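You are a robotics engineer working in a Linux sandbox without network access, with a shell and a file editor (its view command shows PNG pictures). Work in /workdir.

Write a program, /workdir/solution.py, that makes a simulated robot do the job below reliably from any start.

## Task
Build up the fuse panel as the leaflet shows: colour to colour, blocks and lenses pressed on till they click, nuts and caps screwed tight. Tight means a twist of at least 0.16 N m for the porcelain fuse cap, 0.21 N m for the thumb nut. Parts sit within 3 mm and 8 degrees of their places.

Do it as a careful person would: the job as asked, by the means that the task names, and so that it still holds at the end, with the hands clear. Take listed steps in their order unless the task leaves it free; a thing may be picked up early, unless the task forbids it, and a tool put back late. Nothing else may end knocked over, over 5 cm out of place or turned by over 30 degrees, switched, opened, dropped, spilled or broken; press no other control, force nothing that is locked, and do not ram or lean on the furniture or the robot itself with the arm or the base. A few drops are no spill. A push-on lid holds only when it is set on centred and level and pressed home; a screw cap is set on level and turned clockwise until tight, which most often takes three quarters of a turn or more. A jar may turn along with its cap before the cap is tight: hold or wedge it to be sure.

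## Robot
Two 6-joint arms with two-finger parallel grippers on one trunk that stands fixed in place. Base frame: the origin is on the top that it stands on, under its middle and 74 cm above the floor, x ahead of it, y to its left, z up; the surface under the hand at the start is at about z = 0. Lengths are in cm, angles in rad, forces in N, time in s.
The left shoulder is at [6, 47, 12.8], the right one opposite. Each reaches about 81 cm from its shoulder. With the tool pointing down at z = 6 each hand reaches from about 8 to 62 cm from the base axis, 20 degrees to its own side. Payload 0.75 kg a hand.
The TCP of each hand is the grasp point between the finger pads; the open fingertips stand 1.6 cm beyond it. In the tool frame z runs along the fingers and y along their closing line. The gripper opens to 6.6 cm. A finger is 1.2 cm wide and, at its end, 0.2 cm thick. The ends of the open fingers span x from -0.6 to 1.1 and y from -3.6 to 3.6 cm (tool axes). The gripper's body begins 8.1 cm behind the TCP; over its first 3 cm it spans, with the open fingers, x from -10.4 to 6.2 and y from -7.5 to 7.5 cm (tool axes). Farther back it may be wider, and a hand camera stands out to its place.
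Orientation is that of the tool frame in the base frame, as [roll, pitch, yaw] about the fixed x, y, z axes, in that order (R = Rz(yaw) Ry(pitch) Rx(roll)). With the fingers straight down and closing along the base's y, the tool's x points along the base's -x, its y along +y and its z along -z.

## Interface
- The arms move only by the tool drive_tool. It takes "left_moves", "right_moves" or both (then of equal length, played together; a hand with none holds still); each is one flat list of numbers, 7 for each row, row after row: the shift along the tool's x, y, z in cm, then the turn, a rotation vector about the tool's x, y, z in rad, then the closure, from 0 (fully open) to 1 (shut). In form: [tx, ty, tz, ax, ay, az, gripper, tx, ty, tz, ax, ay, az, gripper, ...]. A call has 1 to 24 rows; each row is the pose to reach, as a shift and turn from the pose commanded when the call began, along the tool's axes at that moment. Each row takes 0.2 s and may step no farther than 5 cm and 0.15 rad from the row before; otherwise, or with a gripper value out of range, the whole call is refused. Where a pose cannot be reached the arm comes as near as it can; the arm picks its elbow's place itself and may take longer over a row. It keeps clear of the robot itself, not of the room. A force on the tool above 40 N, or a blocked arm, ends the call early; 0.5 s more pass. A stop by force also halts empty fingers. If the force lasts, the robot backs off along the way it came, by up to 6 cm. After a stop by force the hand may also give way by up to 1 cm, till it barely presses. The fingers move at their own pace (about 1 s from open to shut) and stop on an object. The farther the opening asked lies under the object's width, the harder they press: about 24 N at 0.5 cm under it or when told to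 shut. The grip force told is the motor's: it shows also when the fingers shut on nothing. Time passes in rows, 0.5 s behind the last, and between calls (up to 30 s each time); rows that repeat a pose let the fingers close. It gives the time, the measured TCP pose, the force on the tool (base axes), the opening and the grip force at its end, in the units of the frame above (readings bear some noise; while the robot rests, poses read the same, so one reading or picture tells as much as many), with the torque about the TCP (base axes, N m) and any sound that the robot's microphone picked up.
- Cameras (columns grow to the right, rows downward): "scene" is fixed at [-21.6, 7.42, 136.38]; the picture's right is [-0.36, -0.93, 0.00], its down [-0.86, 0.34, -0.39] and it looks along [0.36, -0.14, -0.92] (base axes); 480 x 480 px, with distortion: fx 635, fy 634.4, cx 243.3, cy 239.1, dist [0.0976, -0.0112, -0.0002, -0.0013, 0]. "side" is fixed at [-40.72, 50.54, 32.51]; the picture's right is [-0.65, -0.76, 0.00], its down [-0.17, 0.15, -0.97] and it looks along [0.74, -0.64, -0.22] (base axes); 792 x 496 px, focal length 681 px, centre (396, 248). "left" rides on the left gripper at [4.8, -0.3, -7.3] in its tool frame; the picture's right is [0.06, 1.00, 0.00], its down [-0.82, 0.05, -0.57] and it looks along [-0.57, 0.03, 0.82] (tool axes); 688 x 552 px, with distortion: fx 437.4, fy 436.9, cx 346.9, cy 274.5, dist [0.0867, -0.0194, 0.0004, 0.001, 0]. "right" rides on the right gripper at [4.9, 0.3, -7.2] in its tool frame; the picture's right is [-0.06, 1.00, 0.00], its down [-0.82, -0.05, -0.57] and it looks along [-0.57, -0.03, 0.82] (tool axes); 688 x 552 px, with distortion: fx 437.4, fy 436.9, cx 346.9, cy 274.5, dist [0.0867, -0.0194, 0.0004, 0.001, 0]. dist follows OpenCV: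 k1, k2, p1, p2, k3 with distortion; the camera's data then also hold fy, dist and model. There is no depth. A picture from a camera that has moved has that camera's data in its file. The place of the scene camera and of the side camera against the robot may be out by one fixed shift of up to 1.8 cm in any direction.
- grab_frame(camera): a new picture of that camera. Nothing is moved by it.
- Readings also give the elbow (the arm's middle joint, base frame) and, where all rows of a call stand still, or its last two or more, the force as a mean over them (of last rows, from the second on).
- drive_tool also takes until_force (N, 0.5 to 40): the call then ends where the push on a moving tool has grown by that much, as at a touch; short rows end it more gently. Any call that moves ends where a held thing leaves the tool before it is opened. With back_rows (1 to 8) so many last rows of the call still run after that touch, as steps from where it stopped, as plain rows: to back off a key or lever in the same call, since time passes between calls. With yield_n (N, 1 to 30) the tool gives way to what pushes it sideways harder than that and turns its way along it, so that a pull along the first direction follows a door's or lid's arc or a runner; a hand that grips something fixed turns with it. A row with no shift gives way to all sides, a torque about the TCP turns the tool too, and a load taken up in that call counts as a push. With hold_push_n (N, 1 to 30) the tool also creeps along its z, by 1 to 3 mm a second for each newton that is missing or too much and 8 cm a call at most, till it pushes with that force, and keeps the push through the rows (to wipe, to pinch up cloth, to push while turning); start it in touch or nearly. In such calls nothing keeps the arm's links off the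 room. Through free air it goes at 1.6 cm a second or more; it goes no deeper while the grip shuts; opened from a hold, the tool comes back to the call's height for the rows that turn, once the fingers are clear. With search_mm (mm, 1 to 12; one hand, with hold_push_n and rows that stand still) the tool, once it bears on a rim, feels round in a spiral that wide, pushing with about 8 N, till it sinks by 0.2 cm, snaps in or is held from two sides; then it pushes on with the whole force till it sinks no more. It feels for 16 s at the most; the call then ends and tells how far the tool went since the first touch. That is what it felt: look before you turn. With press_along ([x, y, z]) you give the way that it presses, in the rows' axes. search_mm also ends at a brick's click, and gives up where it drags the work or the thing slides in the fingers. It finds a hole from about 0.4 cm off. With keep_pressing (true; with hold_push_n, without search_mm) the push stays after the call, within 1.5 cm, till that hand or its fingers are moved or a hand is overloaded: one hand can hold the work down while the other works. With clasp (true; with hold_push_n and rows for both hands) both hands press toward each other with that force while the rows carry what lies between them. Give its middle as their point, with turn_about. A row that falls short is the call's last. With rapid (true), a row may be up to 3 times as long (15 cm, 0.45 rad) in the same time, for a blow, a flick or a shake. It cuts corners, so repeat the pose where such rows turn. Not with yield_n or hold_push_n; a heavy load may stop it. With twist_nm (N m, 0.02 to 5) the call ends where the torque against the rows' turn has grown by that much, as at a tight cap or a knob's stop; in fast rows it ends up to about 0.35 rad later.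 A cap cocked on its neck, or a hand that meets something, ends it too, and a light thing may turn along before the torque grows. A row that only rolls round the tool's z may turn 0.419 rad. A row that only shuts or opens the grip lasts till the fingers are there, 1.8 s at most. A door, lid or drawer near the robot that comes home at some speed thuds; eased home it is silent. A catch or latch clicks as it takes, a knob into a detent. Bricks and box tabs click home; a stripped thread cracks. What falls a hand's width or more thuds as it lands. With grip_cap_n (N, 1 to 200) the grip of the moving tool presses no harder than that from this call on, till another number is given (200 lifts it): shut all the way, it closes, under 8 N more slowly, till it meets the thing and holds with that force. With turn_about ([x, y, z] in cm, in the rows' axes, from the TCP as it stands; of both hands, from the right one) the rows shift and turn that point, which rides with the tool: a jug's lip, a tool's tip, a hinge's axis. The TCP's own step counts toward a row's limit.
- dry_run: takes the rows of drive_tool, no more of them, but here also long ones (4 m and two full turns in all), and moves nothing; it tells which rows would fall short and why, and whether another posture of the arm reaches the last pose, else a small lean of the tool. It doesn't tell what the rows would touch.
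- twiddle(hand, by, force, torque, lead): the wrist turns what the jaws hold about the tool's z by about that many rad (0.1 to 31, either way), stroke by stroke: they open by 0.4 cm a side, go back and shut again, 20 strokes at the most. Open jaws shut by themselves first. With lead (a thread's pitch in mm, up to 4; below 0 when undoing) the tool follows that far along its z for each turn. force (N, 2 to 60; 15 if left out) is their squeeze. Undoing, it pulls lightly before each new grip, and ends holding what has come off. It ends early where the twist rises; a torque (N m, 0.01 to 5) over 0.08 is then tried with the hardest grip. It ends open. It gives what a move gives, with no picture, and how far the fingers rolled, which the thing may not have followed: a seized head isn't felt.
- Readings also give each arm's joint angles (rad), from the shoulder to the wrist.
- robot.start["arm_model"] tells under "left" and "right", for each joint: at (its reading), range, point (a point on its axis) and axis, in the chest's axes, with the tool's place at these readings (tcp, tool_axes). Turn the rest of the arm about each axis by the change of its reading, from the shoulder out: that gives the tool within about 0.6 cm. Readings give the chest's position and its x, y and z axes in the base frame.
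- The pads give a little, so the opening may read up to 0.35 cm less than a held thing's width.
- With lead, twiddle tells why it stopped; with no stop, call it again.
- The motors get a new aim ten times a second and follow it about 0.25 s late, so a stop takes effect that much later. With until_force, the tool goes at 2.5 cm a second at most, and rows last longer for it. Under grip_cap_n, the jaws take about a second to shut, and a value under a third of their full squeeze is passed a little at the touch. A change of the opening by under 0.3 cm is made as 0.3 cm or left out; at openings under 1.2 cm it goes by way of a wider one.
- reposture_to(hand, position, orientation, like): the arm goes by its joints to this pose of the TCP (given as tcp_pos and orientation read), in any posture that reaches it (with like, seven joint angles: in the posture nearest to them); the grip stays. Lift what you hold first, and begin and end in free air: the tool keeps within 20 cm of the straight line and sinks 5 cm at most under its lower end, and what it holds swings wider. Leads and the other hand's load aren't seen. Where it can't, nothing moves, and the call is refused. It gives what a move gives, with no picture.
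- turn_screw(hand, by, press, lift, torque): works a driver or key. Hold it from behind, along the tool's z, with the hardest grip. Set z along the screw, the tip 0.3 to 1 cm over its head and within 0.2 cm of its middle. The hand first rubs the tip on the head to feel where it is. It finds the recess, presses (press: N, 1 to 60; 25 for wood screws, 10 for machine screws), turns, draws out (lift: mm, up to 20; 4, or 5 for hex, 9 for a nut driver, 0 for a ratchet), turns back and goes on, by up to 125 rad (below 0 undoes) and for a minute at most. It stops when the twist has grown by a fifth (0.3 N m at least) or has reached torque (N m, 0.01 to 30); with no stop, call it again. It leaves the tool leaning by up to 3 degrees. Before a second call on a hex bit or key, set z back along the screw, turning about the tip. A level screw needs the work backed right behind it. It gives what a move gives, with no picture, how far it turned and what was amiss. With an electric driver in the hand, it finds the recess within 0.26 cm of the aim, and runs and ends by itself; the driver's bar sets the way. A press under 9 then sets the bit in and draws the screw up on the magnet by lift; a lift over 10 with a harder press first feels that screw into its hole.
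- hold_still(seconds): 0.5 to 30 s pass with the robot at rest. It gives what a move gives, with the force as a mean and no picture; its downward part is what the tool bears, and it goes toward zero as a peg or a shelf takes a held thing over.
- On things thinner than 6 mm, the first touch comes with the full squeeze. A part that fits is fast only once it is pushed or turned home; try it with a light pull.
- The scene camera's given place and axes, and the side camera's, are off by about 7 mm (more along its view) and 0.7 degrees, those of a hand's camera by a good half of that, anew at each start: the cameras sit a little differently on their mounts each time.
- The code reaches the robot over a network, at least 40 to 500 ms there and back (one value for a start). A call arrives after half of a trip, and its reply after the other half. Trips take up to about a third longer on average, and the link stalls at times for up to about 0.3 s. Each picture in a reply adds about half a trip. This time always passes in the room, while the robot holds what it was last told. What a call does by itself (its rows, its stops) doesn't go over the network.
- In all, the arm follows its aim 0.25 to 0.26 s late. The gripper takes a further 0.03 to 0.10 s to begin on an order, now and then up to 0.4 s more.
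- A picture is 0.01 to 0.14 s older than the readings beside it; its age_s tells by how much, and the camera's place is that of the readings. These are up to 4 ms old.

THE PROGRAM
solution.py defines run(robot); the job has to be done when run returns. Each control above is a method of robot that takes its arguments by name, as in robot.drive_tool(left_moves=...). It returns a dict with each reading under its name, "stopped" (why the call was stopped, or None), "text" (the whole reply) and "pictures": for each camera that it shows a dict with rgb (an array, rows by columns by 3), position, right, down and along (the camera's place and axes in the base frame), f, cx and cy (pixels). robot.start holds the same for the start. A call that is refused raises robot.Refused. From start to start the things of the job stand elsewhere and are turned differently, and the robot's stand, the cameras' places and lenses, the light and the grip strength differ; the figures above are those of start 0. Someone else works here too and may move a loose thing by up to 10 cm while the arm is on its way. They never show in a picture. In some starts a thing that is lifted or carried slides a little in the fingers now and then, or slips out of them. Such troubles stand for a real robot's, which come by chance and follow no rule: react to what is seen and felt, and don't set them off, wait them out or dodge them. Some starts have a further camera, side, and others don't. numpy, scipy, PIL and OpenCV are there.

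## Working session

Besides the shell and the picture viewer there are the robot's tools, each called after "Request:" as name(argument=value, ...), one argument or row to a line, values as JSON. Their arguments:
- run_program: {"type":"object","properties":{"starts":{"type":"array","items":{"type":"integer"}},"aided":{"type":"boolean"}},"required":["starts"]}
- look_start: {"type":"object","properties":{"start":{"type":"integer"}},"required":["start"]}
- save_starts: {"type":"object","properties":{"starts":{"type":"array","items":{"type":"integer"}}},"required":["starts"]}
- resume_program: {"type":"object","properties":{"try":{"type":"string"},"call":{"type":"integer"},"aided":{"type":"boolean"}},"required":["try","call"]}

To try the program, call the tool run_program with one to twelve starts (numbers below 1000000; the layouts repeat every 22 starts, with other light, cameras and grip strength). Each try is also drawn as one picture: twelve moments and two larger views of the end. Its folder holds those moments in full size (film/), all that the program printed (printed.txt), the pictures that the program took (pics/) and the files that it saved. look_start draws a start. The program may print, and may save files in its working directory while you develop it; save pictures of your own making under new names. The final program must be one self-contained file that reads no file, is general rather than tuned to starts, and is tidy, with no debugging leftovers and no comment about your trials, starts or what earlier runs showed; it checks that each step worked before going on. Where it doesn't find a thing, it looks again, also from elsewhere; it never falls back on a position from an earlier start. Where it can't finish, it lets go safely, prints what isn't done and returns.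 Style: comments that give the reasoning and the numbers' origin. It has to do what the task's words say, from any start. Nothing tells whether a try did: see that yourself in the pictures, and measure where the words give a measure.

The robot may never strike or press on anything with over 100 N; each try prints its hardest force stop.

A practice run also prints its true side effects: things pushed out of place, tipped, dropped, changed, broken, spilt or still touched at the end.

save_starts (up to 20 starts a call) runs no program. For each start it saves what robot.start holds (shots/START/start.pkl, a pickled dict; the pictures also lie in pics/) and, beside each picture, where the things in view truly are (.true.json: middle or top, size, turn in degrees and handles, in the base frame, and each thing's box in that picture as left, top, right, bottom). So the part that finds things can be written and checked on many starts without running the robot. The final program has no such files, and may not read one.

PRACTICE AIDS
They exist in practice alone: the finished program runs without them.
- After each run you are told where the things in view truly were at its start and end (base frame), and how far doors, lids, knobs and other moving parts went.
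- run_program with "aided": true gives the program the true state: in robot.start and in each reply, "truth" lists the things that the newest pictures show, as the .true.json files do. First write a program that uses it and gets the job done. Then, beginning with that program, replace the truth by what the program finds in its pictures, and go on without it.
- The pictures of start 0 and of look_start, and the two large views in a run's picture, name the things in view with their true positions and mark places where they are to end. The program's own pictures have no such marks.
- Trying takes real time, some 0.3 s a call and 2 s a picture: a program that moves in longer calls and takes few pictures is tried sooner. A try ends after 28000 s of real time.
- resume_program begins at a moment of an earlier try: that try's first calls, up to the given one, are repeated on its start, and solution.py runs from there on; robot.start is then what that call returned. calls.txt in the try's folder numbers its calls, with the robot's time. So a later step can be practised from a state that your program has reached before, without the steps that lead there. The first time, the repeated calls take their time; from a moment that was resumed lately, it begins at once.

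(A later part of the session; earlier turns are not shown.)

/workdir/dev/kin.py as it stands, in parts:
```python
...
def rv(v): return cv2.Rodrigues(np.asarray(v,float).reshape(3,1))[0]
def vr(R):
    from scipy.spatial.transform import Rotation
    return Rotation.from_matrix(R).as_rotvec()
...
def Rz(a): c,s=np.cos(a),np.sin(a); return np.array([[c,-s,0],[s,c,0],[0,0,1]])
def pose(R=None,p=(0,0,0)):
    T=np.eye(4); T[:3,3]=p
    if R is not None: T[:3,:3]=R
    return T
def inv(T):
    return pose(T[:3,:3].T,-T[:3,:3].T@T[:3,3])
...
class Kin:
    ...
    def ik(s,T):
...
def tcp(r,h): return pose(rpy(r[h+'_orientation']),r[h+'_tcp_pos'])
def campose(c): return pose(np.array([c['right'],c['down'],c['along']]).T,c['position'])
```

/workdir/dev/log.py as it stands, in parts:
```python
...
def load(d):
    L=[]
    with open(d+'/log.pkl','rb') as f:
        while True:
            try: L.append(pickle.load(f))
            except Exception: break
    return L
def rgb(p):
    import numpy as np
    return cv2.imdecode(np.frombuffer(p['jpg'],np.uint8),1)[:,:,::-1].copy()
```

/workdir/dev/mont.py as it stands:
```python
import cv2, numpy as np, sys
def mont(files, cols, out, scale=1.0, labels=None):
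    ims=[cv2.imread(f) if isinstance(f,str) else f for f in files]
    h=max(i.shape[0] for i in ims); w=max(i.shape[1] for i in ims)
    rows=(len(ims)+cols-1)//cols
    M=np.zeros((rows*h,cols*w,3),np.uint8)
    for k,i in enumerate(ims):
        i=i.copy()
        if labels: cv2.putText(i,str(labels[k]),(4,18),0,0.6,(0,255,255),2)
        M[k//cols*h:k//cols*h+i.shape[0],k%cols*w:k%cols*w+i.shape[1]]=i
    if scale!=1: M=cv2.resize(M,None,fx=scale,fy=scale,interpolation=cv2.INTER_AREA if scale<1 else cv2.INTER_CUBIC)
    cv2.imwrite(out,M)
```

```bash
cd /workdir/dev; cat > a1.py <<'E'
from kin import *; from log import *
np.set_printoptions(precision=1,suppress=True,linewidth=170)
K=Kin('right')
for st in (0,1):
  L=load(f'../runs/004_start{st}')
  prev=None;rows=[]
  for e in L:
    if e['name']=='drive_tool': r=e['r']
    if e['name']=='note' and e['kw']['h']=='right':
        qc=K.ik(e['kw']['cmd']);qm=K.ik(tcp(r,'right'))
        if prev is not None:
            rows.append((qc,qm,qc-prev))
            if st==0 and len(rows)>30: print((1000*(qc-prev)).round(0),(1000*(qm-qc)).round(1),10*(tcp(r,'right')-e['kw']['cmd'])[:3,3],r['right_force'],[k for k in r if 'reach' in k or 'short' in k])
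        prev=qc
  R=np.array(rows)[:45]
  for j in range(6):
    A=np.c_[np.sign(R[:,2,j]),np.ones(45),np.sin(R[:,0,1]+.2),np.sin(R[:,0,1]+R[:,0,2])]; y=1000*(R[:,1,j]-R[:,0,j])
    c=np.linalg.lstsq(A,y,rcond=None)[0];print(st,j,c,np.std(y-A@c))
L=load('../runs/004_start0')
from mont import *
P=[rgb(e['r']['pictures']['right'])[:,:,::-1] for e in L[1:] if 'right' in e['r']['pictures']]
print(len(P))
mont(P[:20],5,'../v/m1.png',scale=.58,labels=range(20))
mont(P[-9:],3,'../v/m2.png',scale=.9)
E
python3 a1.py
```

```text
[ 308. -357.  295.  -28.   28. -529.] [-4.2 13.6 -1.6 -8.5 -3.9  9.2] [ 3.6  0.8 -3.8] [1.3, 3.4, 2.0] []
[ -484.   609.  -738.   151.   291. -2713.] [ 0.9 -1.5  5.4 -7.4  1.   6.7] [-0.3 -1.6 -0.9] [-6.0, -4.4, -2.7] []
[ 380. -347.  584. -151. -398. 3543.] [ -4.3  22.6 -12.6  -9.7   4.6  -4.3] [ 4.6  1.  -5.1] [3.3, 5.1, 0.7] []
[ -383.  -845.   805.   271.  -476. -1544.] [ 16.    9.1  -4.8 -20.8  -7.7  23.4] [ 1.3  1.7 -0.4] [1.0, 2.4, 2.3] []
[  411.  1060. -1151.  -271.   607. -3067.] [ -0.1   1.5   9.4 -10.9  -0.1  15.7] [ 1.1 -2.8 -3.5] [-1.7, -5.1, -0.6] []
[ -41. -318.  390.  -58. -120. 5649.] [10.5 17.6 -6.9 -9.2  1.1 -2.9] [-0.6  3.3 -4.3] [2.0, 5.2, 1.2] []
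[   66.   261.  -294.    58.    81. -1217.] [ -3.7  -0.6  11.7 -11.9   1.7  11.3] [ 2.2 -4.5 -3.2] [-1.5, -6.2, -2.4] []
[ -496.  -358.   361.    23.  -143. -3225.] [ 10.4  13.9  -6.2 -10.1   0.3  14.6] [ 0.8  2.8 -3. ] [2.6, 4.1, 2.1] []
[ 382.  194. -155.  -23.  101. 4567.] [ -3.1   1.2   7.5 -11.    0.1  -7.4] [ 1.9 -3.3 -2.7] [-2.5, -4.4, -2.5] []
[  150.  -364.   473.   -48.  -216. -1674.] [ -6.7  10.8  -4.6 -10.6   4.6  13.5] [ 3.9 -1.  -1.8] [2.0, 3.3, 1.0] []
[-148.  286. -469.   48.  291. 1185.] [  5.8  -4.9  15.9 -13.3  -1.4  -9.3] [-1.5 -3.3 -3. ] [-2.9, -4.5, -3.2] []
[  141.  -586.   546.  -354.  -271. -2842.] [  3.1  10.4  -3.3 -11.9   5.1  21.3] [ 1.7  0.3 -1. ] [2.1, 3.1, 2.5] []
[-117.  488. -426.  354.  250. 1815.] [ 10.1  -3.8  17.9 -13.4  -7.7  -7.8] [-2.  -2.1 -4. ] [-1.8, -3.3, -2.1] []
[  113.   525.  -388.     7.   116. -1107.] [ -6.5  -3.7  15.8 -11.9  -2.3  10. ] [ 3.2 -5.5 -2.4] [-3.7, -6.1, -1.4] []
[ -81. -664.  575.   -7. -164.   43.] [  7.7   5.8   3.5 -11.3  -0.1  -1.7] [-0.2 -0.4 -2.7] [1.0, 3.5, 2.5] []
[ -36.  327. -129.    0. -198.  693.] [ 12.6  -3.6  17.6 -10.3  -1.7   1.6] [-4.9 -2.8 -3.6] [-3.7, -2.9, -1.1] []
[-5.  3. -4.  0.  1. -5.] [ 12.2  -0.4  10.2 -10.5  -1.    8.1] [-3.7 -1.1 -2.7] [-2.6, -4.4, -1.7] []
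[-5.  3. -4.  0.  1. -5.] [10.5  0.7  9.  -9.6 -0.4 12.1] [-3.2 -1.1 -2.8] [-2.8, -3.7, -1.6] []
[-4.  3. -4.  0.  1. -4.] [ 9.4 -2.3 10.2 -8.5 -0.4 11.6] [-3.2 -1.5 -2. ] [-3.0, -3.1, -0.7] []
[-4.  3. -4.  0.  1. -4.] [ 8.2 -3.9 12.8 -8.6 -1.3 10.4] [-3.1 -2.2 -2.1] [-4.0, -4.8, -1.0] []
[-4.  3. -4.  0.  1. -4.] [ 6.8 -5.4 14.3 -8.6 -1.5  9.1] [-2.9 -2.8 -2. ] [-3.3, -3.6, -1.1] []
[-4.  3. -4.  0.  1. -4.] [ 6.5 -2.  13.  -8.9 -1.4  8.9] [-2.6 -2.6 -2.9] [-3.2, -3.6, 0.2] []
[ 4. -3.  4.  0. -1.  4.] [ 1.9  1.8  6.8 -8.9  1.   4.3] [-0.4 -2.4 -2.6] [-3.0, -3.6, -1.4] []
[ 4. -3.  4.  0. -1.  4.] [-2.7  5.1  1.9 -8.9  2.5 -0.4] [ 1.7 -2.4 -2.5] [-0.1, -1.4, -2.3] []
[ 4. -3.  4.  0. -1.  4.] [-4.9  8.4 -1.7 -8.8  3.  -0.4] [ 2.9 -2.  -2.7] [1.3, 0.7, -1.4] []
[ 4. -3.  4.  0. -1.  4.] [-5.6 11.7 -6.2 -8.8  4.2 -1.1] [ 3.7 -1.2 -2.7] [2.7, 2.3, 0.4] []
[ 5. -3.  4.  0. -1.  5.] [-7.1 14.1 -6.2 -7.5  3.7 -3. ] [ 4.  -1.3 -3.6] [3.6, 4.0, 0.5] []
[ 5. -3.  4.  0. -1.  5.] [-7.  15.3 -5.9 -8.6  4.  -4.8] [ 4.1 -1.5 -4.1] [3.9, 4.8, 0.0] []
[ 3.  5. -7.  0.  2.  3.] [-6.7 10.8  0.4 -8.5  2.2 -2.2] [ 3.2 -2.7 -4.2] [2.8, 1.8, 0.7] []
[ 3.  5. -7.  0.  2.  3.] [ -7.1   4.9   8.  -10.3  -0.5  -2.1] [ 2.8 -4.4 -4.1] [-0.1, -2.2, -0.7] []
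[ 3.  5. -7.  0.  2.  3.] [ -5.9  -0.4  10.1 -11.4  -1.4  -0.6] [ 2.4 -4.6 -2.7] [-2.1, -4.7, -0.4] []
[ 3.  5. -7.  0.  2.  3.] [ -5.   -0.7   9.5 -11.3  -0.4   0.4] [ 2.1 -4.4 -2.4] [-2.7, -5.6, -0.8] []
[ 3.  5. -7.  0.  2.  3.] [ -4.6  -0.8  11.3 -11.3  -2.2   0.7] [ 1.9 -4.5 -2.9] [-3.0, -3.6, -1.3] []
[ 3.  5. -7.  0.  2.  3.] [ -3.7  -0.5   8.1 -11.2   0.8   1.5] [ 1.8 -4.  -2.1] [-2.8, -4.5, -0.8] []
[-3. -5.  7.  0. -2. -3.] [ -1.1   5.5  -0.3 -11.2   3.3   4.2] [ 1.9 -1.8 -2. ] [-0.2, -2.1, -1.1] []
[-3. -5.  7.  0. -2. -3.] [  1.8  10.2  -6.8 -11.    0.5   7. ] [ 2.1  0.9 -2. ] [1.9, 3.4, 1.7] []
[-3. -5.  7.  0. -2. -3.] [  3.3  16.   -7.5 -11.    3.5   8.6] [ 1.4  0.8 -4. ] [1.3, 4.6, 1.6] []
[-3. -5.  7.  0. -2. -3.] [  5.3  18.4  -7.9 -11.2   3.7  10.6] [ 0.8  1.2 -4.8] [2.2, 5.2, 0.0] []
[-3. -5.  7.  0. -2. -3.] [  7.2  20.5 -10.2 -11.2   3.9  12.6] [ 0.5  2.1 -4.9] [2.0, 5.3, 0.2] []
[-3. -5.  7.  0. -2. -3.] [  9.2  20.2 -10.8 -11.2   4.8  13.4] [-0.1  2.5 -4.6] [2.8, 5.7, -0.1] []
[ 0. -2. -4.  0.  6.  0.] [  5.7  19.7  -4.4 -11.8  -0.3   9.2] [ 0.7  1.  -6.2] [1.1, 3.3, -2.0] []
[ 0. -2. -4.  0.  6.  0.] [  6.3  18.9  -1.9 -13.1  -3.8  11.2] [ 0.7  1.  -6.6] [2.3, 3.9, -1.1] []
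[ 0. -2. -4.  0.  6.  0.] [  4.7  19.7   2.1 -11.4   0.4   8.8] [-0.1 -0.9 -8. ] [0.2, 1.3, -2.2] []
[ 0. -2. -4.  0.  6.  0.] [  6.   16.8   7.  -12.4   0.1   9.3] [-1.  -1.9 -8.3] [0.3, 1.2, -2.6] []
[ 0. -2. -4.  0.  6.  0.] [  5.   15.6  11.2 -12.   -1.4   8.2] [-1.2 -2.8 -9. ] [0.0, -0.9, -2.8] []
[ 0. -2. -4.  0.  6.  0.] [  5.3  16.7  12.1 -12.   -3.5   8.4] [-1.2 -2.6 -9.7] [-0.5, -0.4, -3.2] []
[ 0.  2.  4.  0. -6.  0.] [  4.5  15.3   5.8 -11.3   1.1   7.6] [-0.6 -1.9 -7.4] [0.8, 1.5, -1.9] []
[ 0.  2.  4.  0. -6.  0.] [  4.4  12.2   2.5 -11.    3.    7.4] [-0.3 -1.4 -5.3] [-1.2, -0.3, -0.4] []
[ 0.  2.  4.  0. -6.  0.] [  4.7   9.5  -1.3 -11.1   3.7   8.8] [ 0.1 -0.5 -3.2] [0.0, 0.6, -0.1] []
[ 0.  2.  4.  0. -6.  0.] [  5.3   8.8  -7.4 -13.1   5.9   9.9] [ 0.9  0.6 -1.2] [-1.0, -0.8, 0.4] []
[ 0.  2.  4.  0. -6.  0.] [  4.3   4.9  -8.2 -11.6   2.2   8.6] [1.5 1.4 0.5] [0.3, 1.4, 2.0] []
[ 0.  2.  4.  0. -6.  0.] [  4.4   3.8 -11.1 -11.    5.3   8.6] [1.5 1.7 1.7] [0.1, 0.5, 1.6] []
0 0 [ -5.8 -75.2  -7.7  81.3] 2.229886887934178
0 1 [-10.7 -41.2  11.9  45.8] 3.824905626252695
0 2 [-9.1 -7.5 -4.1 10.8] 4.577397475055912
0 3 [ -2.2 -28.8   6.3  15.5] 2.6504140687889457
0 4 [ -2.4  11.2   3.2 -11. ] 3.367866809212149
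0 5 [ -8.3  -8.1 -10.4  15.5] 3.018793136257789
1 0 [ -5.4 -50.1  -5.2  54.7] 2.9228192302523475
1 1 [-6.9 -7.4  4.7 12.6] 2.618883410193231
1 2 [ -9.2  25.    3.1 -19.9] 3.428822881312996
1 3 [ -2.5 -36.2   2.4  22.1] 2.5495591417812697
1 4 [ -2.3 -33.6  -8.6  36.5] 3.573453187086202
1 5 [-9.8 -2.  -9.8  7.5] 3.9780417315130068
73
```

View /workdir/v/m1.png

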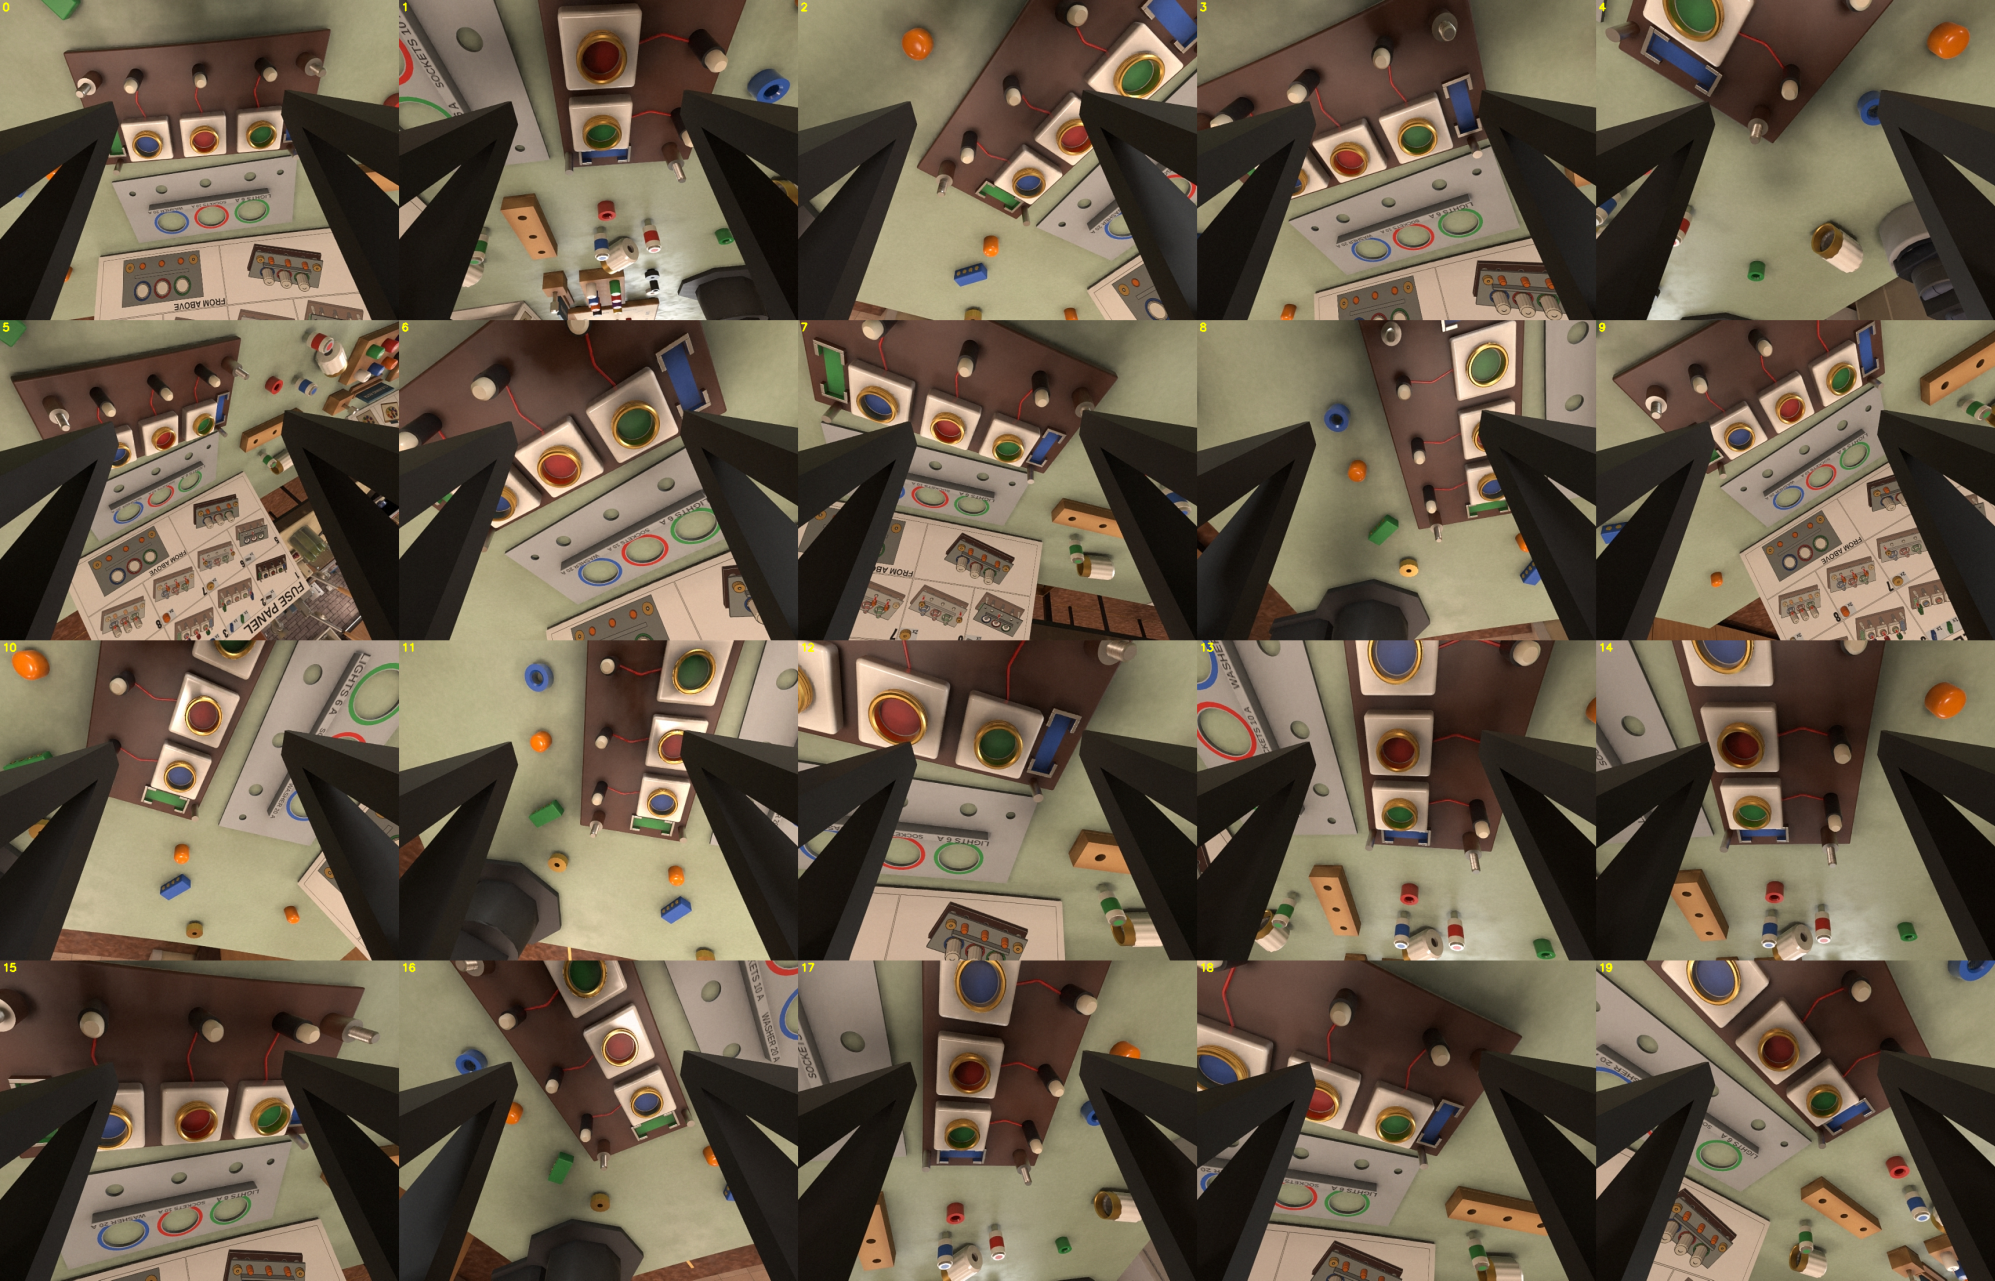

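View /workdir/v/m2.png

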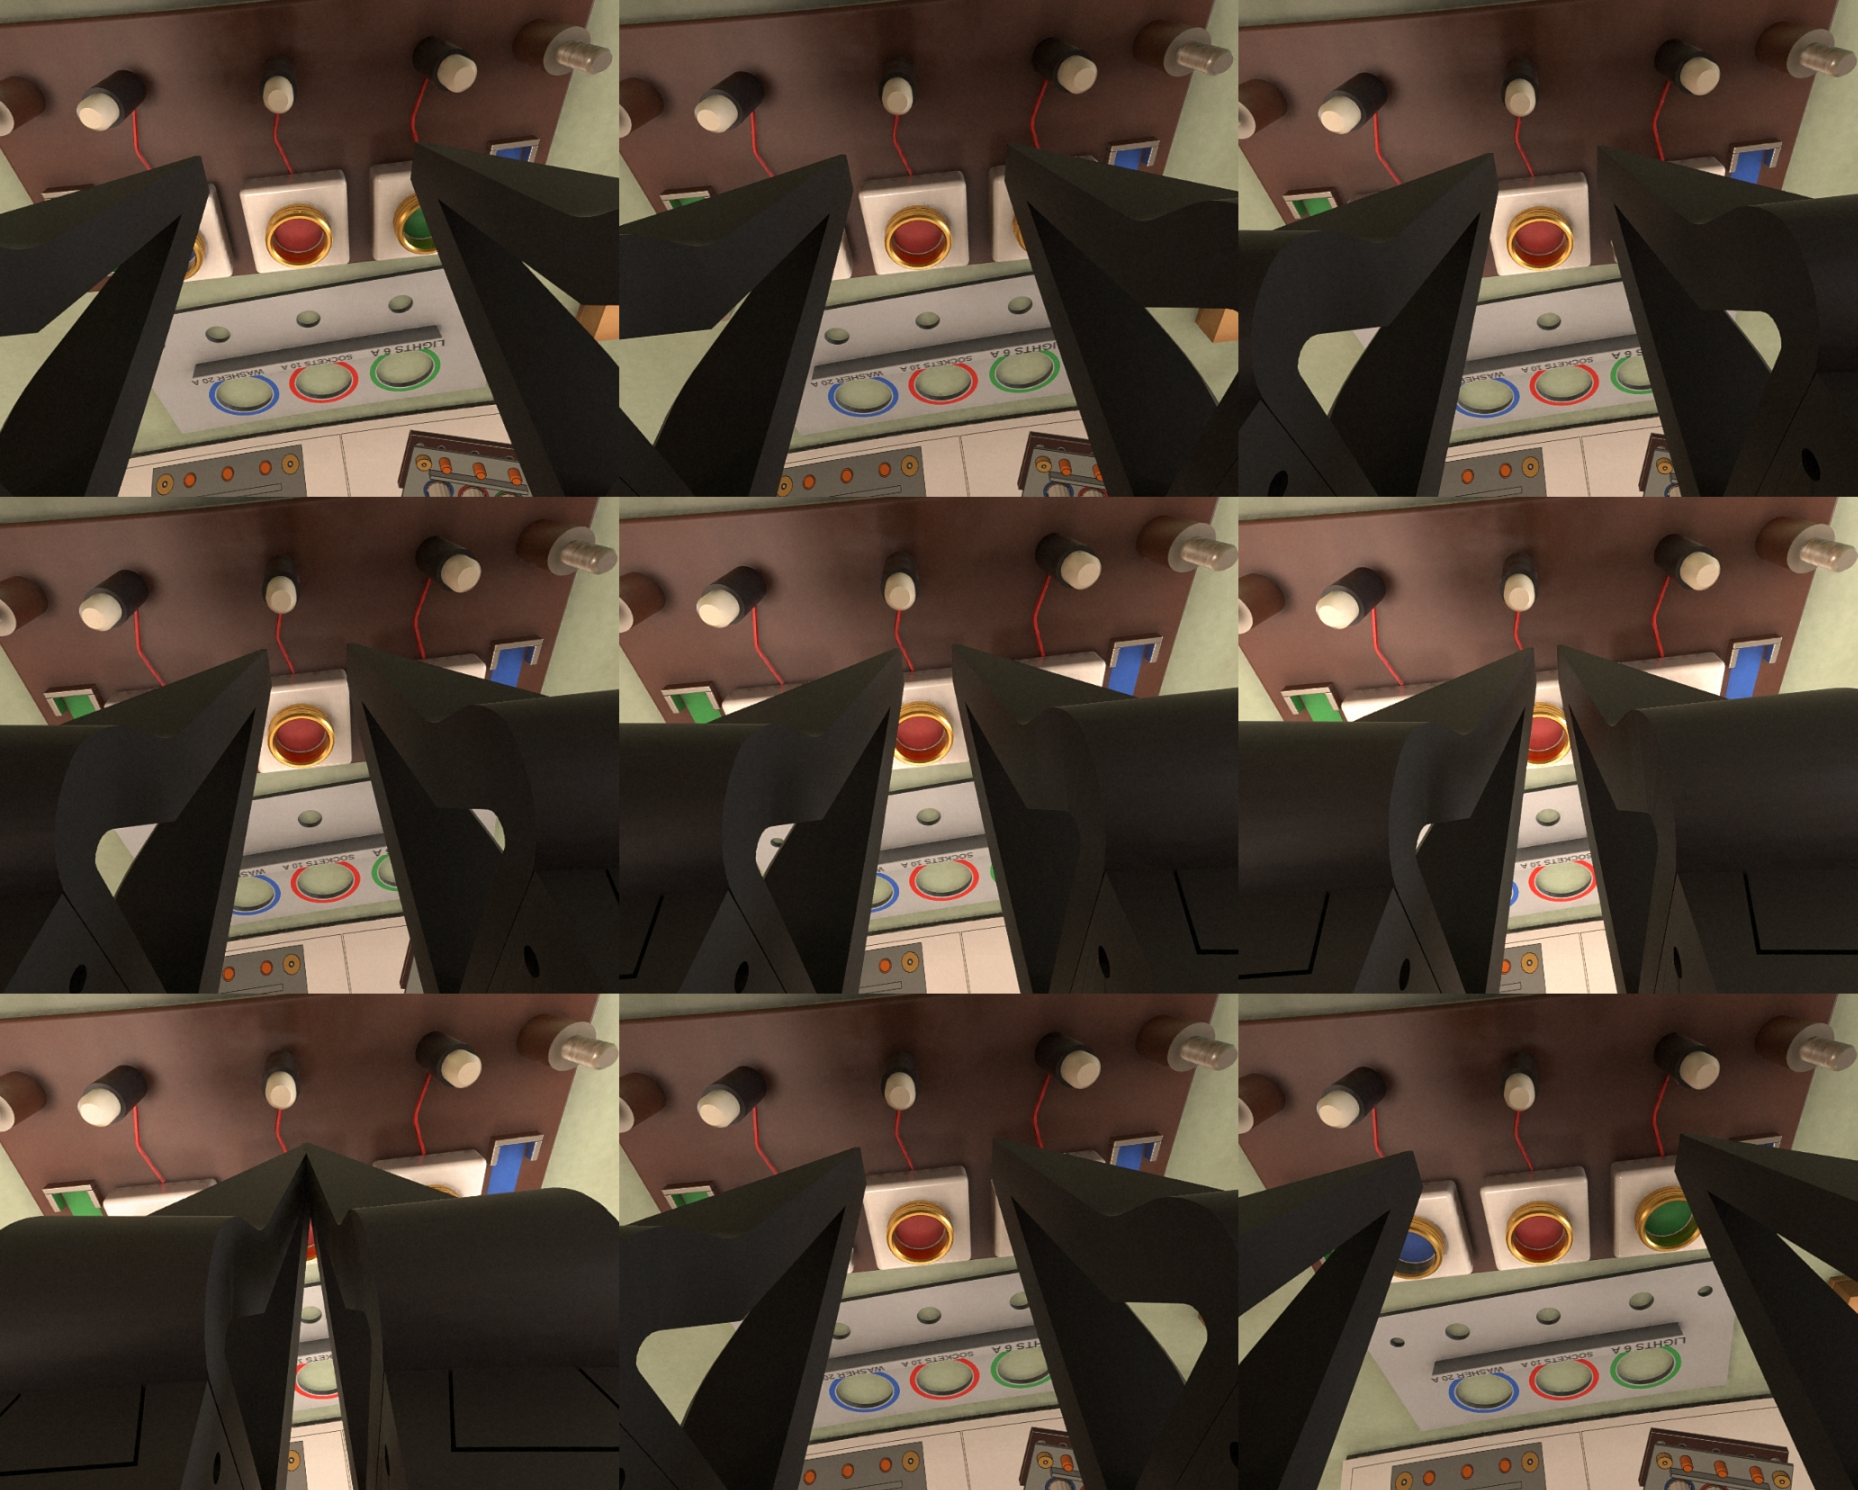

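```bash
cd /workdir/dev; cat > a2.py <<'E'
from kin import *; from log import *; from mont import *
L=load('../runs/004_start0')
P=[rgb(e['r']['pictures']['right'])[:,:,::-1] for e in L[1:] if 'right' in e['r']['pictures']]
def crop(i,x,y,w=220,h=170,s=3): return cv2.resize(P[i][y:y+h,x:x+w],(660,510),interpolation=cv2.INTER_CUBIC)
mont([crop(12,70,40),crop(12,300,100),crop(12,468,0),crop(15,468,40),crop(1,250,0),crop(1,468,30),crop(7,0,10),crop(4,30,0),crop(8,150,120)],3,'../v/m1.png')
E
python3 a2.py
```

```text
(no output)
```

View /workdir/v/m1.png

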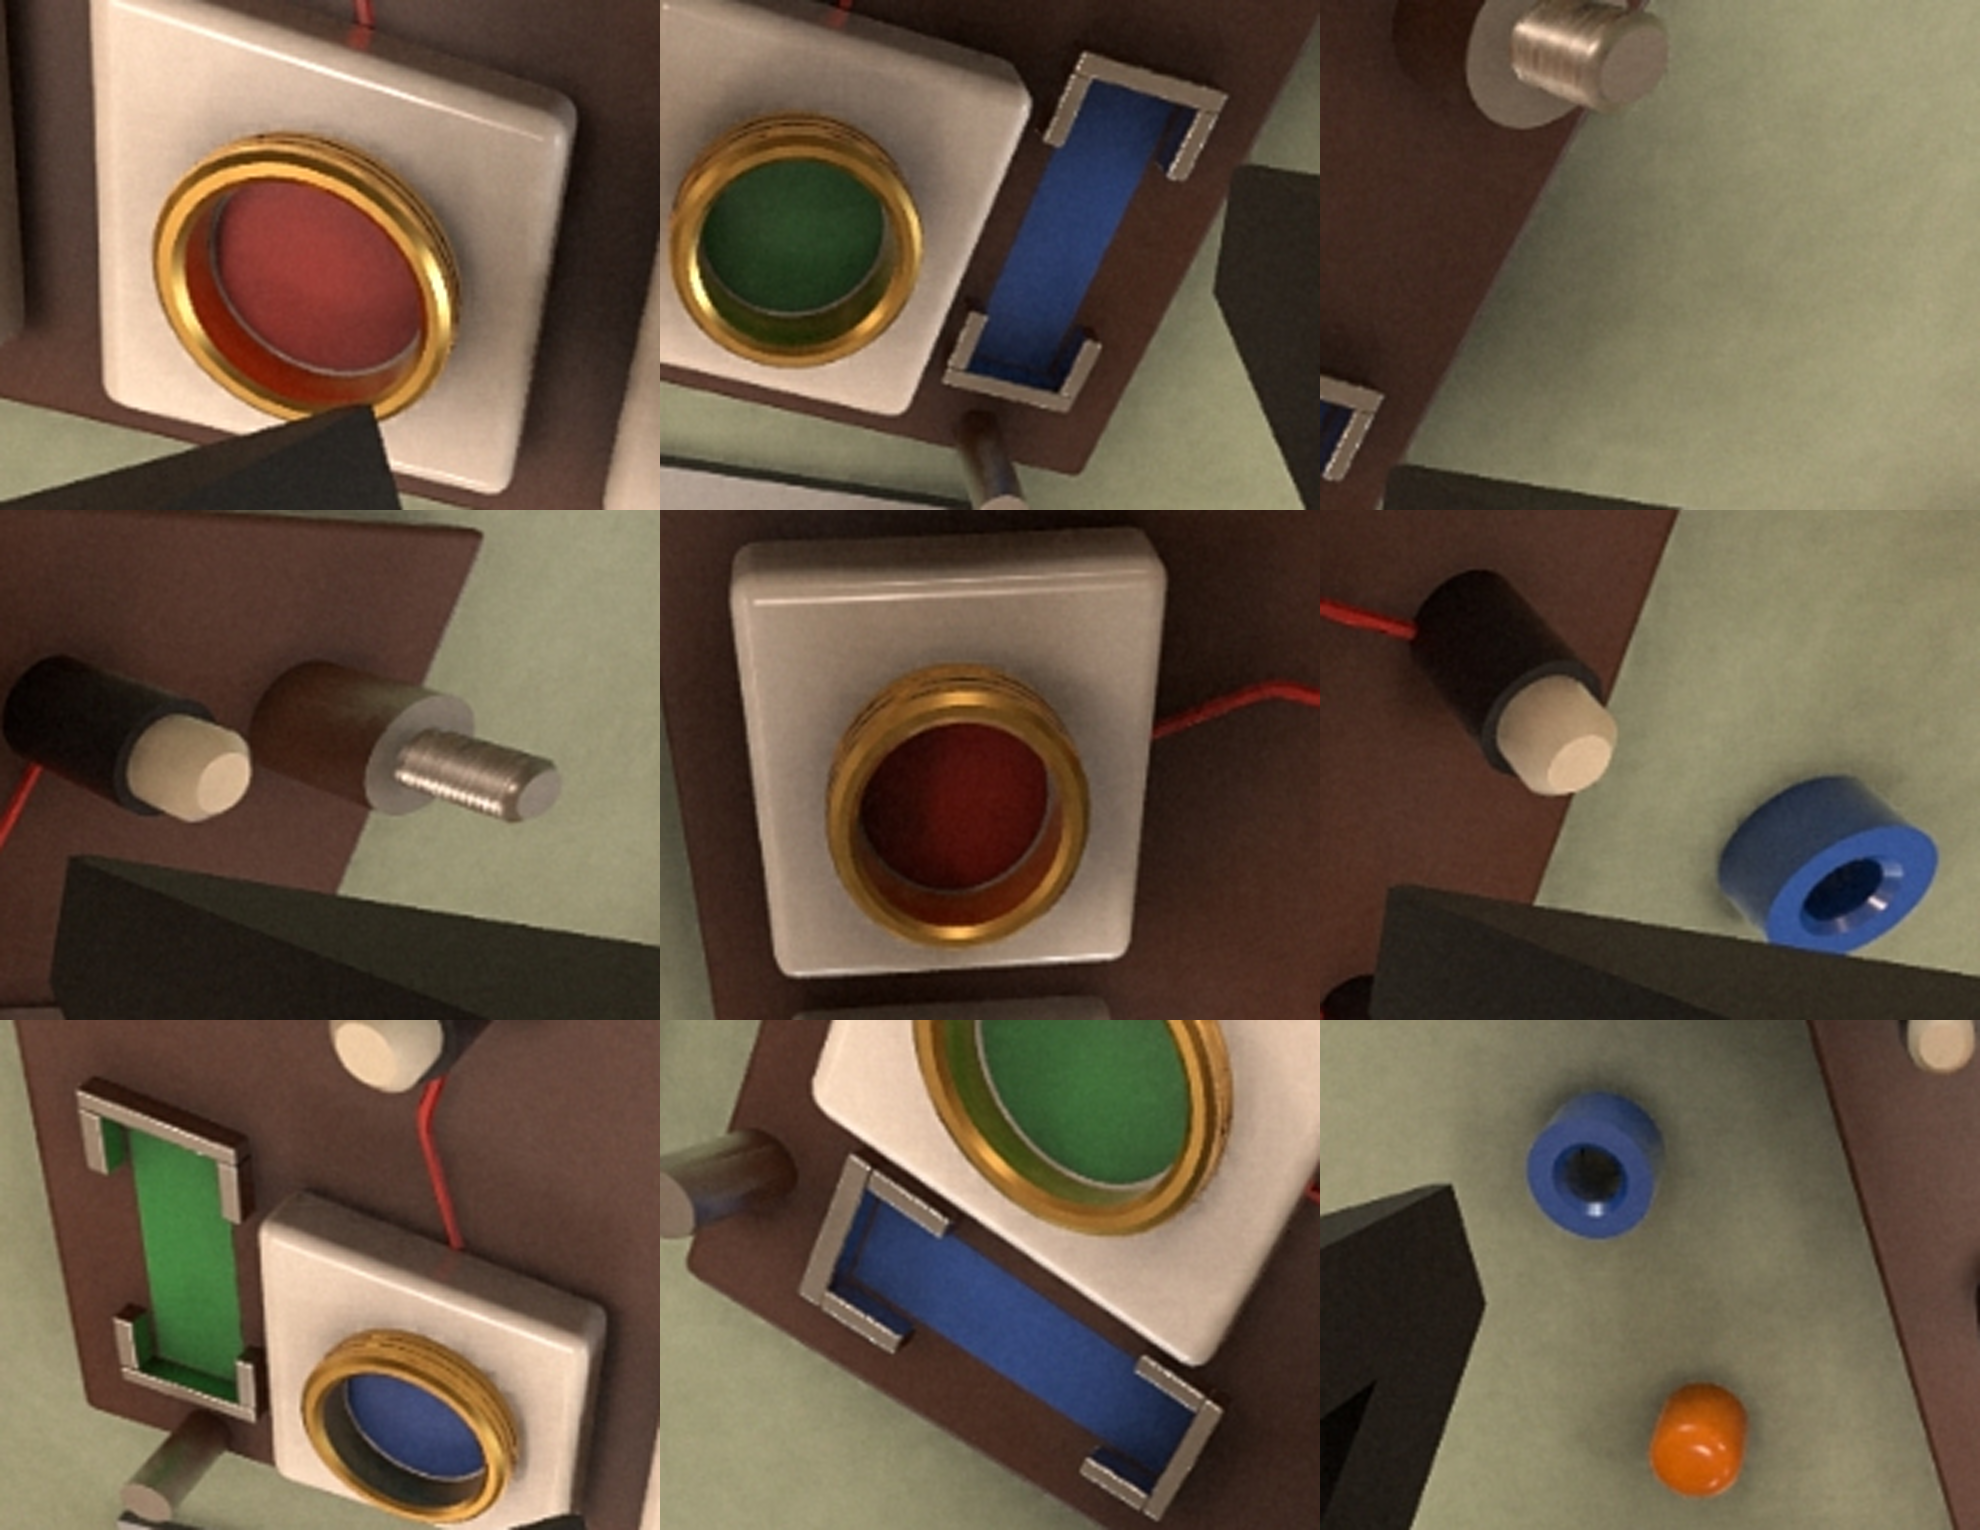

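```bash
cd /workdir/dev; cat > vis0.py <<'E'
import numpy as np, cv2
from kin import *
def lathe(prof,x=0,y=0,n=40):
    a=np.arange(n)*2*np.pi/n
    return np.concatenate([np.c_[x+r*np.cos(a),y+r*np.sin(a),np.full(n,z)] for r,z in prof])
def box(x,y,sx,sy,z0,z1,r=0):
    c=np.array([[x+i*(sx/2-r),y+j*(sy/2-r),z] for i in(-1,1) for j in(-1,1) for z in(z0+r,z1-r)])
    if not r: return c
    d=np.array([[np.cos(a)*np.cos(e),np.sin(a)*np.cos(e),np.sin(e)] for a in np.radians([0,30,60,90]) for e in np.radians([0,30,60])]+[[0,0,1]])
    s=np.array([[i,j,k] for i in(-1,1) for j in(-1,1) for k in(-1,1)])
    return (c[:,None]+r*s[:,None]*d).reshape(-1,3)
COL=dict(table=(150,150,112),board=(92,58,48),white=(205,178,155),brass=(170,115,35),red=(165,45,38),green=(55,115,48),blue=(48,68,128),
 black=(34,26,24),bulb=(200,172,135),steel=(150,130,112),grey=(160,143,130),orange=(215,95,10),nut=(180,125,50),any=(0,0,0))
NAMES=list(COL);RGB=np.array([COL[k] for k in NAMES],np.float32);ANY=NAMES.index('any')
def feat(c):
    s=c.sum(-1,keepdims=True)+30
    return np.concatenate([(c[...,:1]-c[...,1:2])/s*10,(c[...,2:]-c[...,1:2])/s*10,np.log(s)*1.2],-1)
FEAT=feat(RGB)
_maps={}
class View:
    def __init__(s,c,rgb):
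        h,w=rgb.shape[:2];s.f=c['f'];s.c=np.array([c['cx'],c['cy']]);s.size=(w,h)
        if 'dist' in c:
            key=(w,h,c['f'],c['cx'])
            if key not in _maps:
                K=np.array([[c['f'],0,c['cx']],[0,c.get('fy',c['f']),c['cy']],[0,0,1]]);K2=K.copy();K2[1,1]=c['f']
                _maps[key]=cv2.initUndistortRectifyMap(K,np.array(c['dist'],float),None,K2,(w,h),cv2.CV_32FC1)
            rgb=cv2.remap(rgb,*_maps[key],cv2.INTER_CUBIC)
        s.rgb=rgb;s.img=cv2.GaussianBlur(rgb.astype(np.float32),(0,0),.7);s.T=campose(c)
        s.hidden=cv2.erode((rgb.max(2)>0).astype(np.uint8),np.ones((5,5),np.uint8),borderValue=0)==0
    def px(s,Pc): return Pc[...,:2]/np.maximum(Pc[...,2:],.5)*s.f+s.c
def outline(view,model,M,step=6):
    """model: list of (points, colour, order); M: part->camera"""
    w,h=view.size;lab=np.full((h,w),-1,np.int16);eye=inv(M)[:3,3]
    order=sorted(range(len(model)),key=lambda i:(model[i][2],-round(np.hypot(*(model[i][0][:,:2].mean(0)-eye[:2])),2),i))
    out=[]
    for i in order:
        P=model[i][0];Pc=P@M[:3,:3].T+M[:3,3]
        if Pc[:,2].min()<1: continue
        uv=view.px(Pc)
        if (uv.max(0)<0).any() or (uv.min(0)>[w,h]).any(): continue
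        k=cv2.convexHull(uv.astype(np.float32),returnPoints=False)[:,0];k=np.r_[k,k[0]]
        cv2.fillConvexPoly(lab,np.round(uv[k]*16).astype(np.int32),i,shift=4)
        d=np.diff(uv[k],axis=0);l=np.hypot(*d.T)+1e-9;cum=np.r_[0,np.cumsum(l)]
        t=np.arange(step/2,cum[-1],step);e=np.searchsorted(cum,t)-1;a=(t-cum[e])/l[e]
        z0,z1=Pc[k[e],2],Pc[k[e+1],2];a=a*z0/(a*z0+(1-a)*z1)
        out.append((k[e],k[e+1],a,P[k[e]]*(1-a[:,None])+P[k[e+1]]*a[:,None],np.c_[d[e,1],-d[e,0]]/l[e,None],np.full(len(e),i)))
    if not out: return None
    k0,k1,a,P,n,sid=map(np.concatenate,zip(*out))
    uv=view.px(P@M[:3,:3].T+M[:3,3])
    ok=(uv>4).all(1)&(uv<[w-5,h-5]).all(1)
    k0,k1,a,P,n,sid,uv=(v[ok] for v in(k0,k1,a,P,n,sid,uv))
    def at(im,s): q=np.round(uv+s*n).astype(int);return im[q[:,1],q[:,0]]
    rank=np.r_[np.argsort(order),-1];col=np.array([NAMES.index(m[1]) for m in model]+[0])
    o=at(lab,2.5)
    ok=(at(lab,-2)==sid)&(rank[o]<rank[sid])&~at(view.hidden,0)&(col[o]!=col[sid])&(col[sid]!=ANY)
    return dict(P=P[ok],n=n[ok],uv=uv[ok],cin=col[sid][ok],cout=col[o][ok],sid=sid[ok],k0=k0[ok],k1=k1[ok],a=a[ok])
def scores(view,S,R):
    s=np.arange(-R-3,R+4,dtype=np.float32);n=S['n'];t=n[:,::-1]*[1,-1]
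    prof=0
    for o in(-1.2,1.2):
        g=(S['uv'][:,None]+s[None,:,None]*n[:,None]+o*t[:,None]).astype(np.float32)
        prof=prof+cv2.remap(view.img,g[...,0],g[...,1],cv2.INTER_LINEAR,borderMode=cv2.BORDER_REPLICATE)/2
    F=feat(prof);fi,fo=FEAT[S['cin']][:,None],FEAT[S['cout']][:,None];unk=(S['cout']==ANY)[:,None]
    a=(F[:,:-6]+F[:,1:-5])/2;b=(F[:,6:]+F[:,5:-1])/2
    mag=np.linalg.norm(prof[:,2:]-prof[:,:-2],axis=2)
    m0,m1,m2=mag[:,1:-3],mag[:,2:-2],mag[:,3:-1]
    peak=(m1>=m0)&(m1>m2);sub=np.clip((m0-m2)/(2*np.minimum(m0-2*m1+m2,-1e-3)),-.5,.5)
    da=((a-fi)**2).sum(2);db=np.where(unk,.5,((b-fo)**2).sum(2))
    d=np.where(unk[...,None],b-a,fo-fi);gain=((b-a)*d).sum(2)/((d*d).sum(2)+1e-6)
    sc=np.clip(gain*2,0,1)/(1+da/1.5)/(1+db/1.5)*m1/(m1+8)
    return sc*peak,s[3:-3]+sub
def jac(view,Pc,n):
    z=Pc[:,2:];g=np.c_[n,-(n*Pc[:,:2]).sum(1,keepdims=True)/z]*view.f/z
    return np.c_[g,np.cross(Pc,g)]
def step(x): return pose(rv(x[3:]),x[:3])
def fit(view,model,M,radii=(24,10,4)):
    for R in radii:
        S=outline(view,model,M)
        if S is None or len(S['P'])<20: return M,None
        sc,off=scores(view,S,R)
        k=np.argsort(-sc,1)[:,:3];sc=np.take_along_axis(sc,k,1);off=np.take_along_axis(off,k,1)
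        tgt=(S['uv']*S['n']).sum(1)[:,None]+off
        for sig in np.geomspace(R/2,max(R/10,.6),8):
            Pc=S['P']@M[:3,:3].T+M[:3,3];r=tgt-(view.px(Pc)*S['n']).sum(1)[:,None]
            w=sc*np.exp(-r*r/(2*sig*sig));w/=w.sum(1,keepdims=True)+.08
            W=w.sum(1);J=jac(view,Pc,S['n']);H=J.T@(J*W[:,None])
            x=np.linalg.solve(H+np.diag([1,1,1,400,400,400])*sig*sig,J.T@(w*r).sum(1))
            M=step(x)@M
    S['W']=W;S['tgt']=(w*tgt).sum(1)/(w.sum(1)+1e-12);S['H']=H;S['r']=(w*r).sum(1)/(W+1e-12)
    return M,S
def coarse(view,model,M,R=60):
    best=None
    for a in np.radians([-6,-3,0,3,6]):
        M1=step(np.r_[0,0,0,0,0,a])@M;S=outline(view,model,M1,10)
        if S is None or len(S['P'])<20: continue
        sc,_=scores(view,S,int(R*1.42)+2);sc=cv2.GaussianBlur(cv2.dilate(sc.astype(np.float32),np.ones((1,7),np.uint8)),(7,1),0)
        g=np.mgrid[-R:R+1:3,-R:R+1:3].reshape(2,-1).T
        k=np.round(g@S['n'].T).astype(int)+sc.shape[1]//2
        v=sc[np.arange(len(sc)),k].mean(1);i=v.argmax()
        if best is None or v[i]>best[0]: best=(v[i],step(np.r_[0,0,0,-g[i,1]/view.f,g[i,0]/view.f,0])@M1)
    return best[1] if best else M
def draw(view,S,im=None,sc=1):
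    if im is None: im=cv2.resize(view.rgb[:,:,::-1],None,fx=sc,fy=sc,interpolation=cv2.INTER_CUBIC)
    if S is None: return im
    for p,w in zip(S['uv'],S.get('W',np.ones(len(S['uv'])))):
        cv2.circle(im,tuple(np.round(((p+.5)*sc-.5)*16).astype(int)),16,(0,255,0) if w>.4 else (255,0,255),-1,cv2.LINE_AA,4)
    return im
E
cat > geo.py <<'E'
from vis0 import *
G0=dict(bz=1.2,sy=3.1,sx=6.2,sw=5.2,sd=5.2,sz=2.6,sr=.2,nr=1.7,nz=3.6,fr=1.25,fz=2.6,lx=7.0,ly=-4.2,lr=.68,lz=4.1,br=.52,b1=4.9,b2=5.3,btr=.33,
 tx=11.2,ty=-4.2,tr=.8,tz=3.9,ur=.4,uz=5.9,px=11.2,py=6.0,pr=.38,pz=3.9,cx=10.9,cy=2.3,cw=1.5,cl=4.6,kw=2.1,kl=5.2,kz=1.8,kt=.25,
 ct=.3,hx=6.2,hy=3.1,hr=2.3,ro=2.8,ri=2.4,ry=-1.0,rl=17.5,rw=.8,rz=1.7,h2=.8,h3=.5,hlx=7.,hly=-4.2,htx=11.2,hty=-4.2)
def panel(g):
    m=[(box(0,0,26,13.6,0,g['bz'],.08),'board',0)]
    for i,c in zip((-1,0,1),('green','red','blue')):
        x,y=i*g['sx'],g['sy']
        m+=[(box(x,y,g['sw'],g['sd'],g['bz'],g['sz'],g['sr']),'white',2),(lathe([(g['nr'],g['sz']),(g['nr'],g['nz']-.1),(g['nr']-.1,g['nz'])],x,y),'brass',3),(lathe([(g['fr']+.1,g['nz'])],x,y),'any',3)]
        x,y=i*g['lx'],g['ly']
        m+=[(lathe([(g['lr'],g['bz']),(g['lr'],g['lz'])],x,y),'black',4),(lathe([(g['br'],g['lz']),(g['br'],g['b1']),(g['btr'],g['b2'])],x,y),'bulb',4)]
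    for i,c in((-1,'blue'),(1,'green')):
        m+=[(box(i*g['cx'],g['cy'],g['cw'],g['cl'],g['bz'],g['bz']),c,1)]
        for j in(-1,1):
            m+=[(box(i*g['cx'],g['cy']+j*(g['kl']/2-.55),g['kw'],1.1,g['bz'],g['kz']),'any',2),(box(i*g['cx'],g['cy']+j*(g['kl']-g['kt'])/2,g['kw'],g['kt'],g['kz'],g['kz']),'steel',2.5)]
        x,y=i*g['tx'],g['ty']
        m+=[(lathe([(g['tr'],g['bz']),(g['tr'],g['tz'])],x,y),'any',4),(lathe([(g['tr'],g['tz'])],x,y),'steel',4),(lathe([(g['ur'],g['tz']),(g['ur'],g['uz']-.2),(g['ur']-.15,g['uz'])],x,y),'steel',4)]
        x,y=i*g['px'],g['py']
        m+=[(lathe([(g['pr'],g['bz']),(g['pr'],g['pz'])],x,y),'any',4),(lathe([(g['pr'],g['pz'])],x,y),'steel',4)]
    return m
def cover(g):
    z=g['ct'];m=[(box(0,0,26,13.6,0,z),'grey',0)]
    for i,c in zip((-1,0,1),('green','red','blue')):
        x,y=i*g['hx'],g['hy']
        m+=[(lathe([(g['ro'],z)],x,y,64),c,1),(lathe([(g['ri'],z)],x,y,64),'any',1),(lathe([(g['h2'],z)],i*g['hlx'],g['hly']),'table',1)]
    for i in(-1,1): m+=[(lathe([(g['h3'],z)],i*g['htx'],g['hty']),'table',1)]
    m+=[(box(0,g['ry'],g['rl'],g['rw'],z,g['rz']),'any',2)]
    return m
E
cat > a3.py <<'E'
from geo import *; from log import *; from mont import *
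import time
L=load('../runs/004_start0')
V=[];r=None
for e in L[1:]:
    if e['name']=='drive_tool': r=e['r']
    if 'right' in e['r']['pictures']:
        c=e['r']['pictures']['right'];v=View(c,rgb(c));v.r=r;V.append(v)
med=np.max([v.rgb.max(2) for v in V[:45]],0)
fm=np.percentile([v.rgb.max(2) for v in V[:45]],85,axis=0)<70
fm=cv2.dilate(fm.astype(np.uint8),np.ones((9,9),np.uint8))>0
t=[t for t in L[0]['r']['truth'] if t['name']=='fuse panel'][0]
TP=pose(Rz(np.radians(t['yaw'])),[*t['centre'][:2],0])
m=panel(G0);ims=[]
for v in V[:16]:
    v.hidden|=fm
    t0=time.time();M0=inv(v.T)@TP;M=coarse(v,m,M0);t1=time.time();M,S=fit(v,m,M)
    E=M0@inv(M);print(E[:3,3].round(2),np.degrees(vr(E[:3,:3])).round(1),S['W'].mean().round(2),round(t1-t0,2),round(time.time()-t1,2))
    ims.append(draw(v,S))
mont([ims[i] for i in(0,3,7,10,12,15)],3,'../v/m1.png',scale=.96)
E
python3 a3.py
```

```text
[ 0.4   0.06 -0.8 ] [0.2 0.7 6.4] 0.41 0.11 0.86
[0.24 0.3  0.02] [-4.1 -2.5  5.4] 0.52 0.15 0.03
[ 0.16  0.34 -0.88] [ 2.6 -1.4  5.7] 0.44 0.13 0.04
[ 0.55  0.29 -0.72] [ 1.5 -0.2  6.3] 0.45 0.11 0.03
[ 1.43 -0.64 -0.07] [-7.7 -6.2  3.9] 0.43 0.08 0.02
[-1.14  0.41 -0.77] [0.8 2.1 7.5] 0.37 0.09 0.03
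[ 0.56  0.38 -0.65] [ 1.6 -0.7  6.4] 0.48 0.1 0.03
[ 0.96  0.34 -0.78] [-0.3  0.   6.4] 0.38 0.1 0.03
[-0.03  1.25 -0.33] [ 3.5 -3.8  3.8] 0.52 0.11 0.03
[ 0.54  0.12 -1.23] [ 0.9 -1.1  6.8] 0.44 0.08 0.03
[ 0.5   0.63 -0.65] [ 2.9 -2.3  4.9] 0.56 0.08 0.03
[ 0.37  0.61 -0.7 ] [ 3.1 -2.8  4.3] 0.55 0.09 0.03
[-1.7  -1.05 -0.39] [-4.7  7.1  6.9] 0.35 0.11 0.03
[0.47 1.12 0.29] [-2.8 -1.9  5.5] 0.51 0.11 0.03
[ 0.87  0.54 -0.02] [-3.8 -2.8  5. ] 0.51 0.11 0.03
[ 0.68  0.45 -0.47] [-1.2 -0.5  7.1] 0.41 0.11 0.04
```

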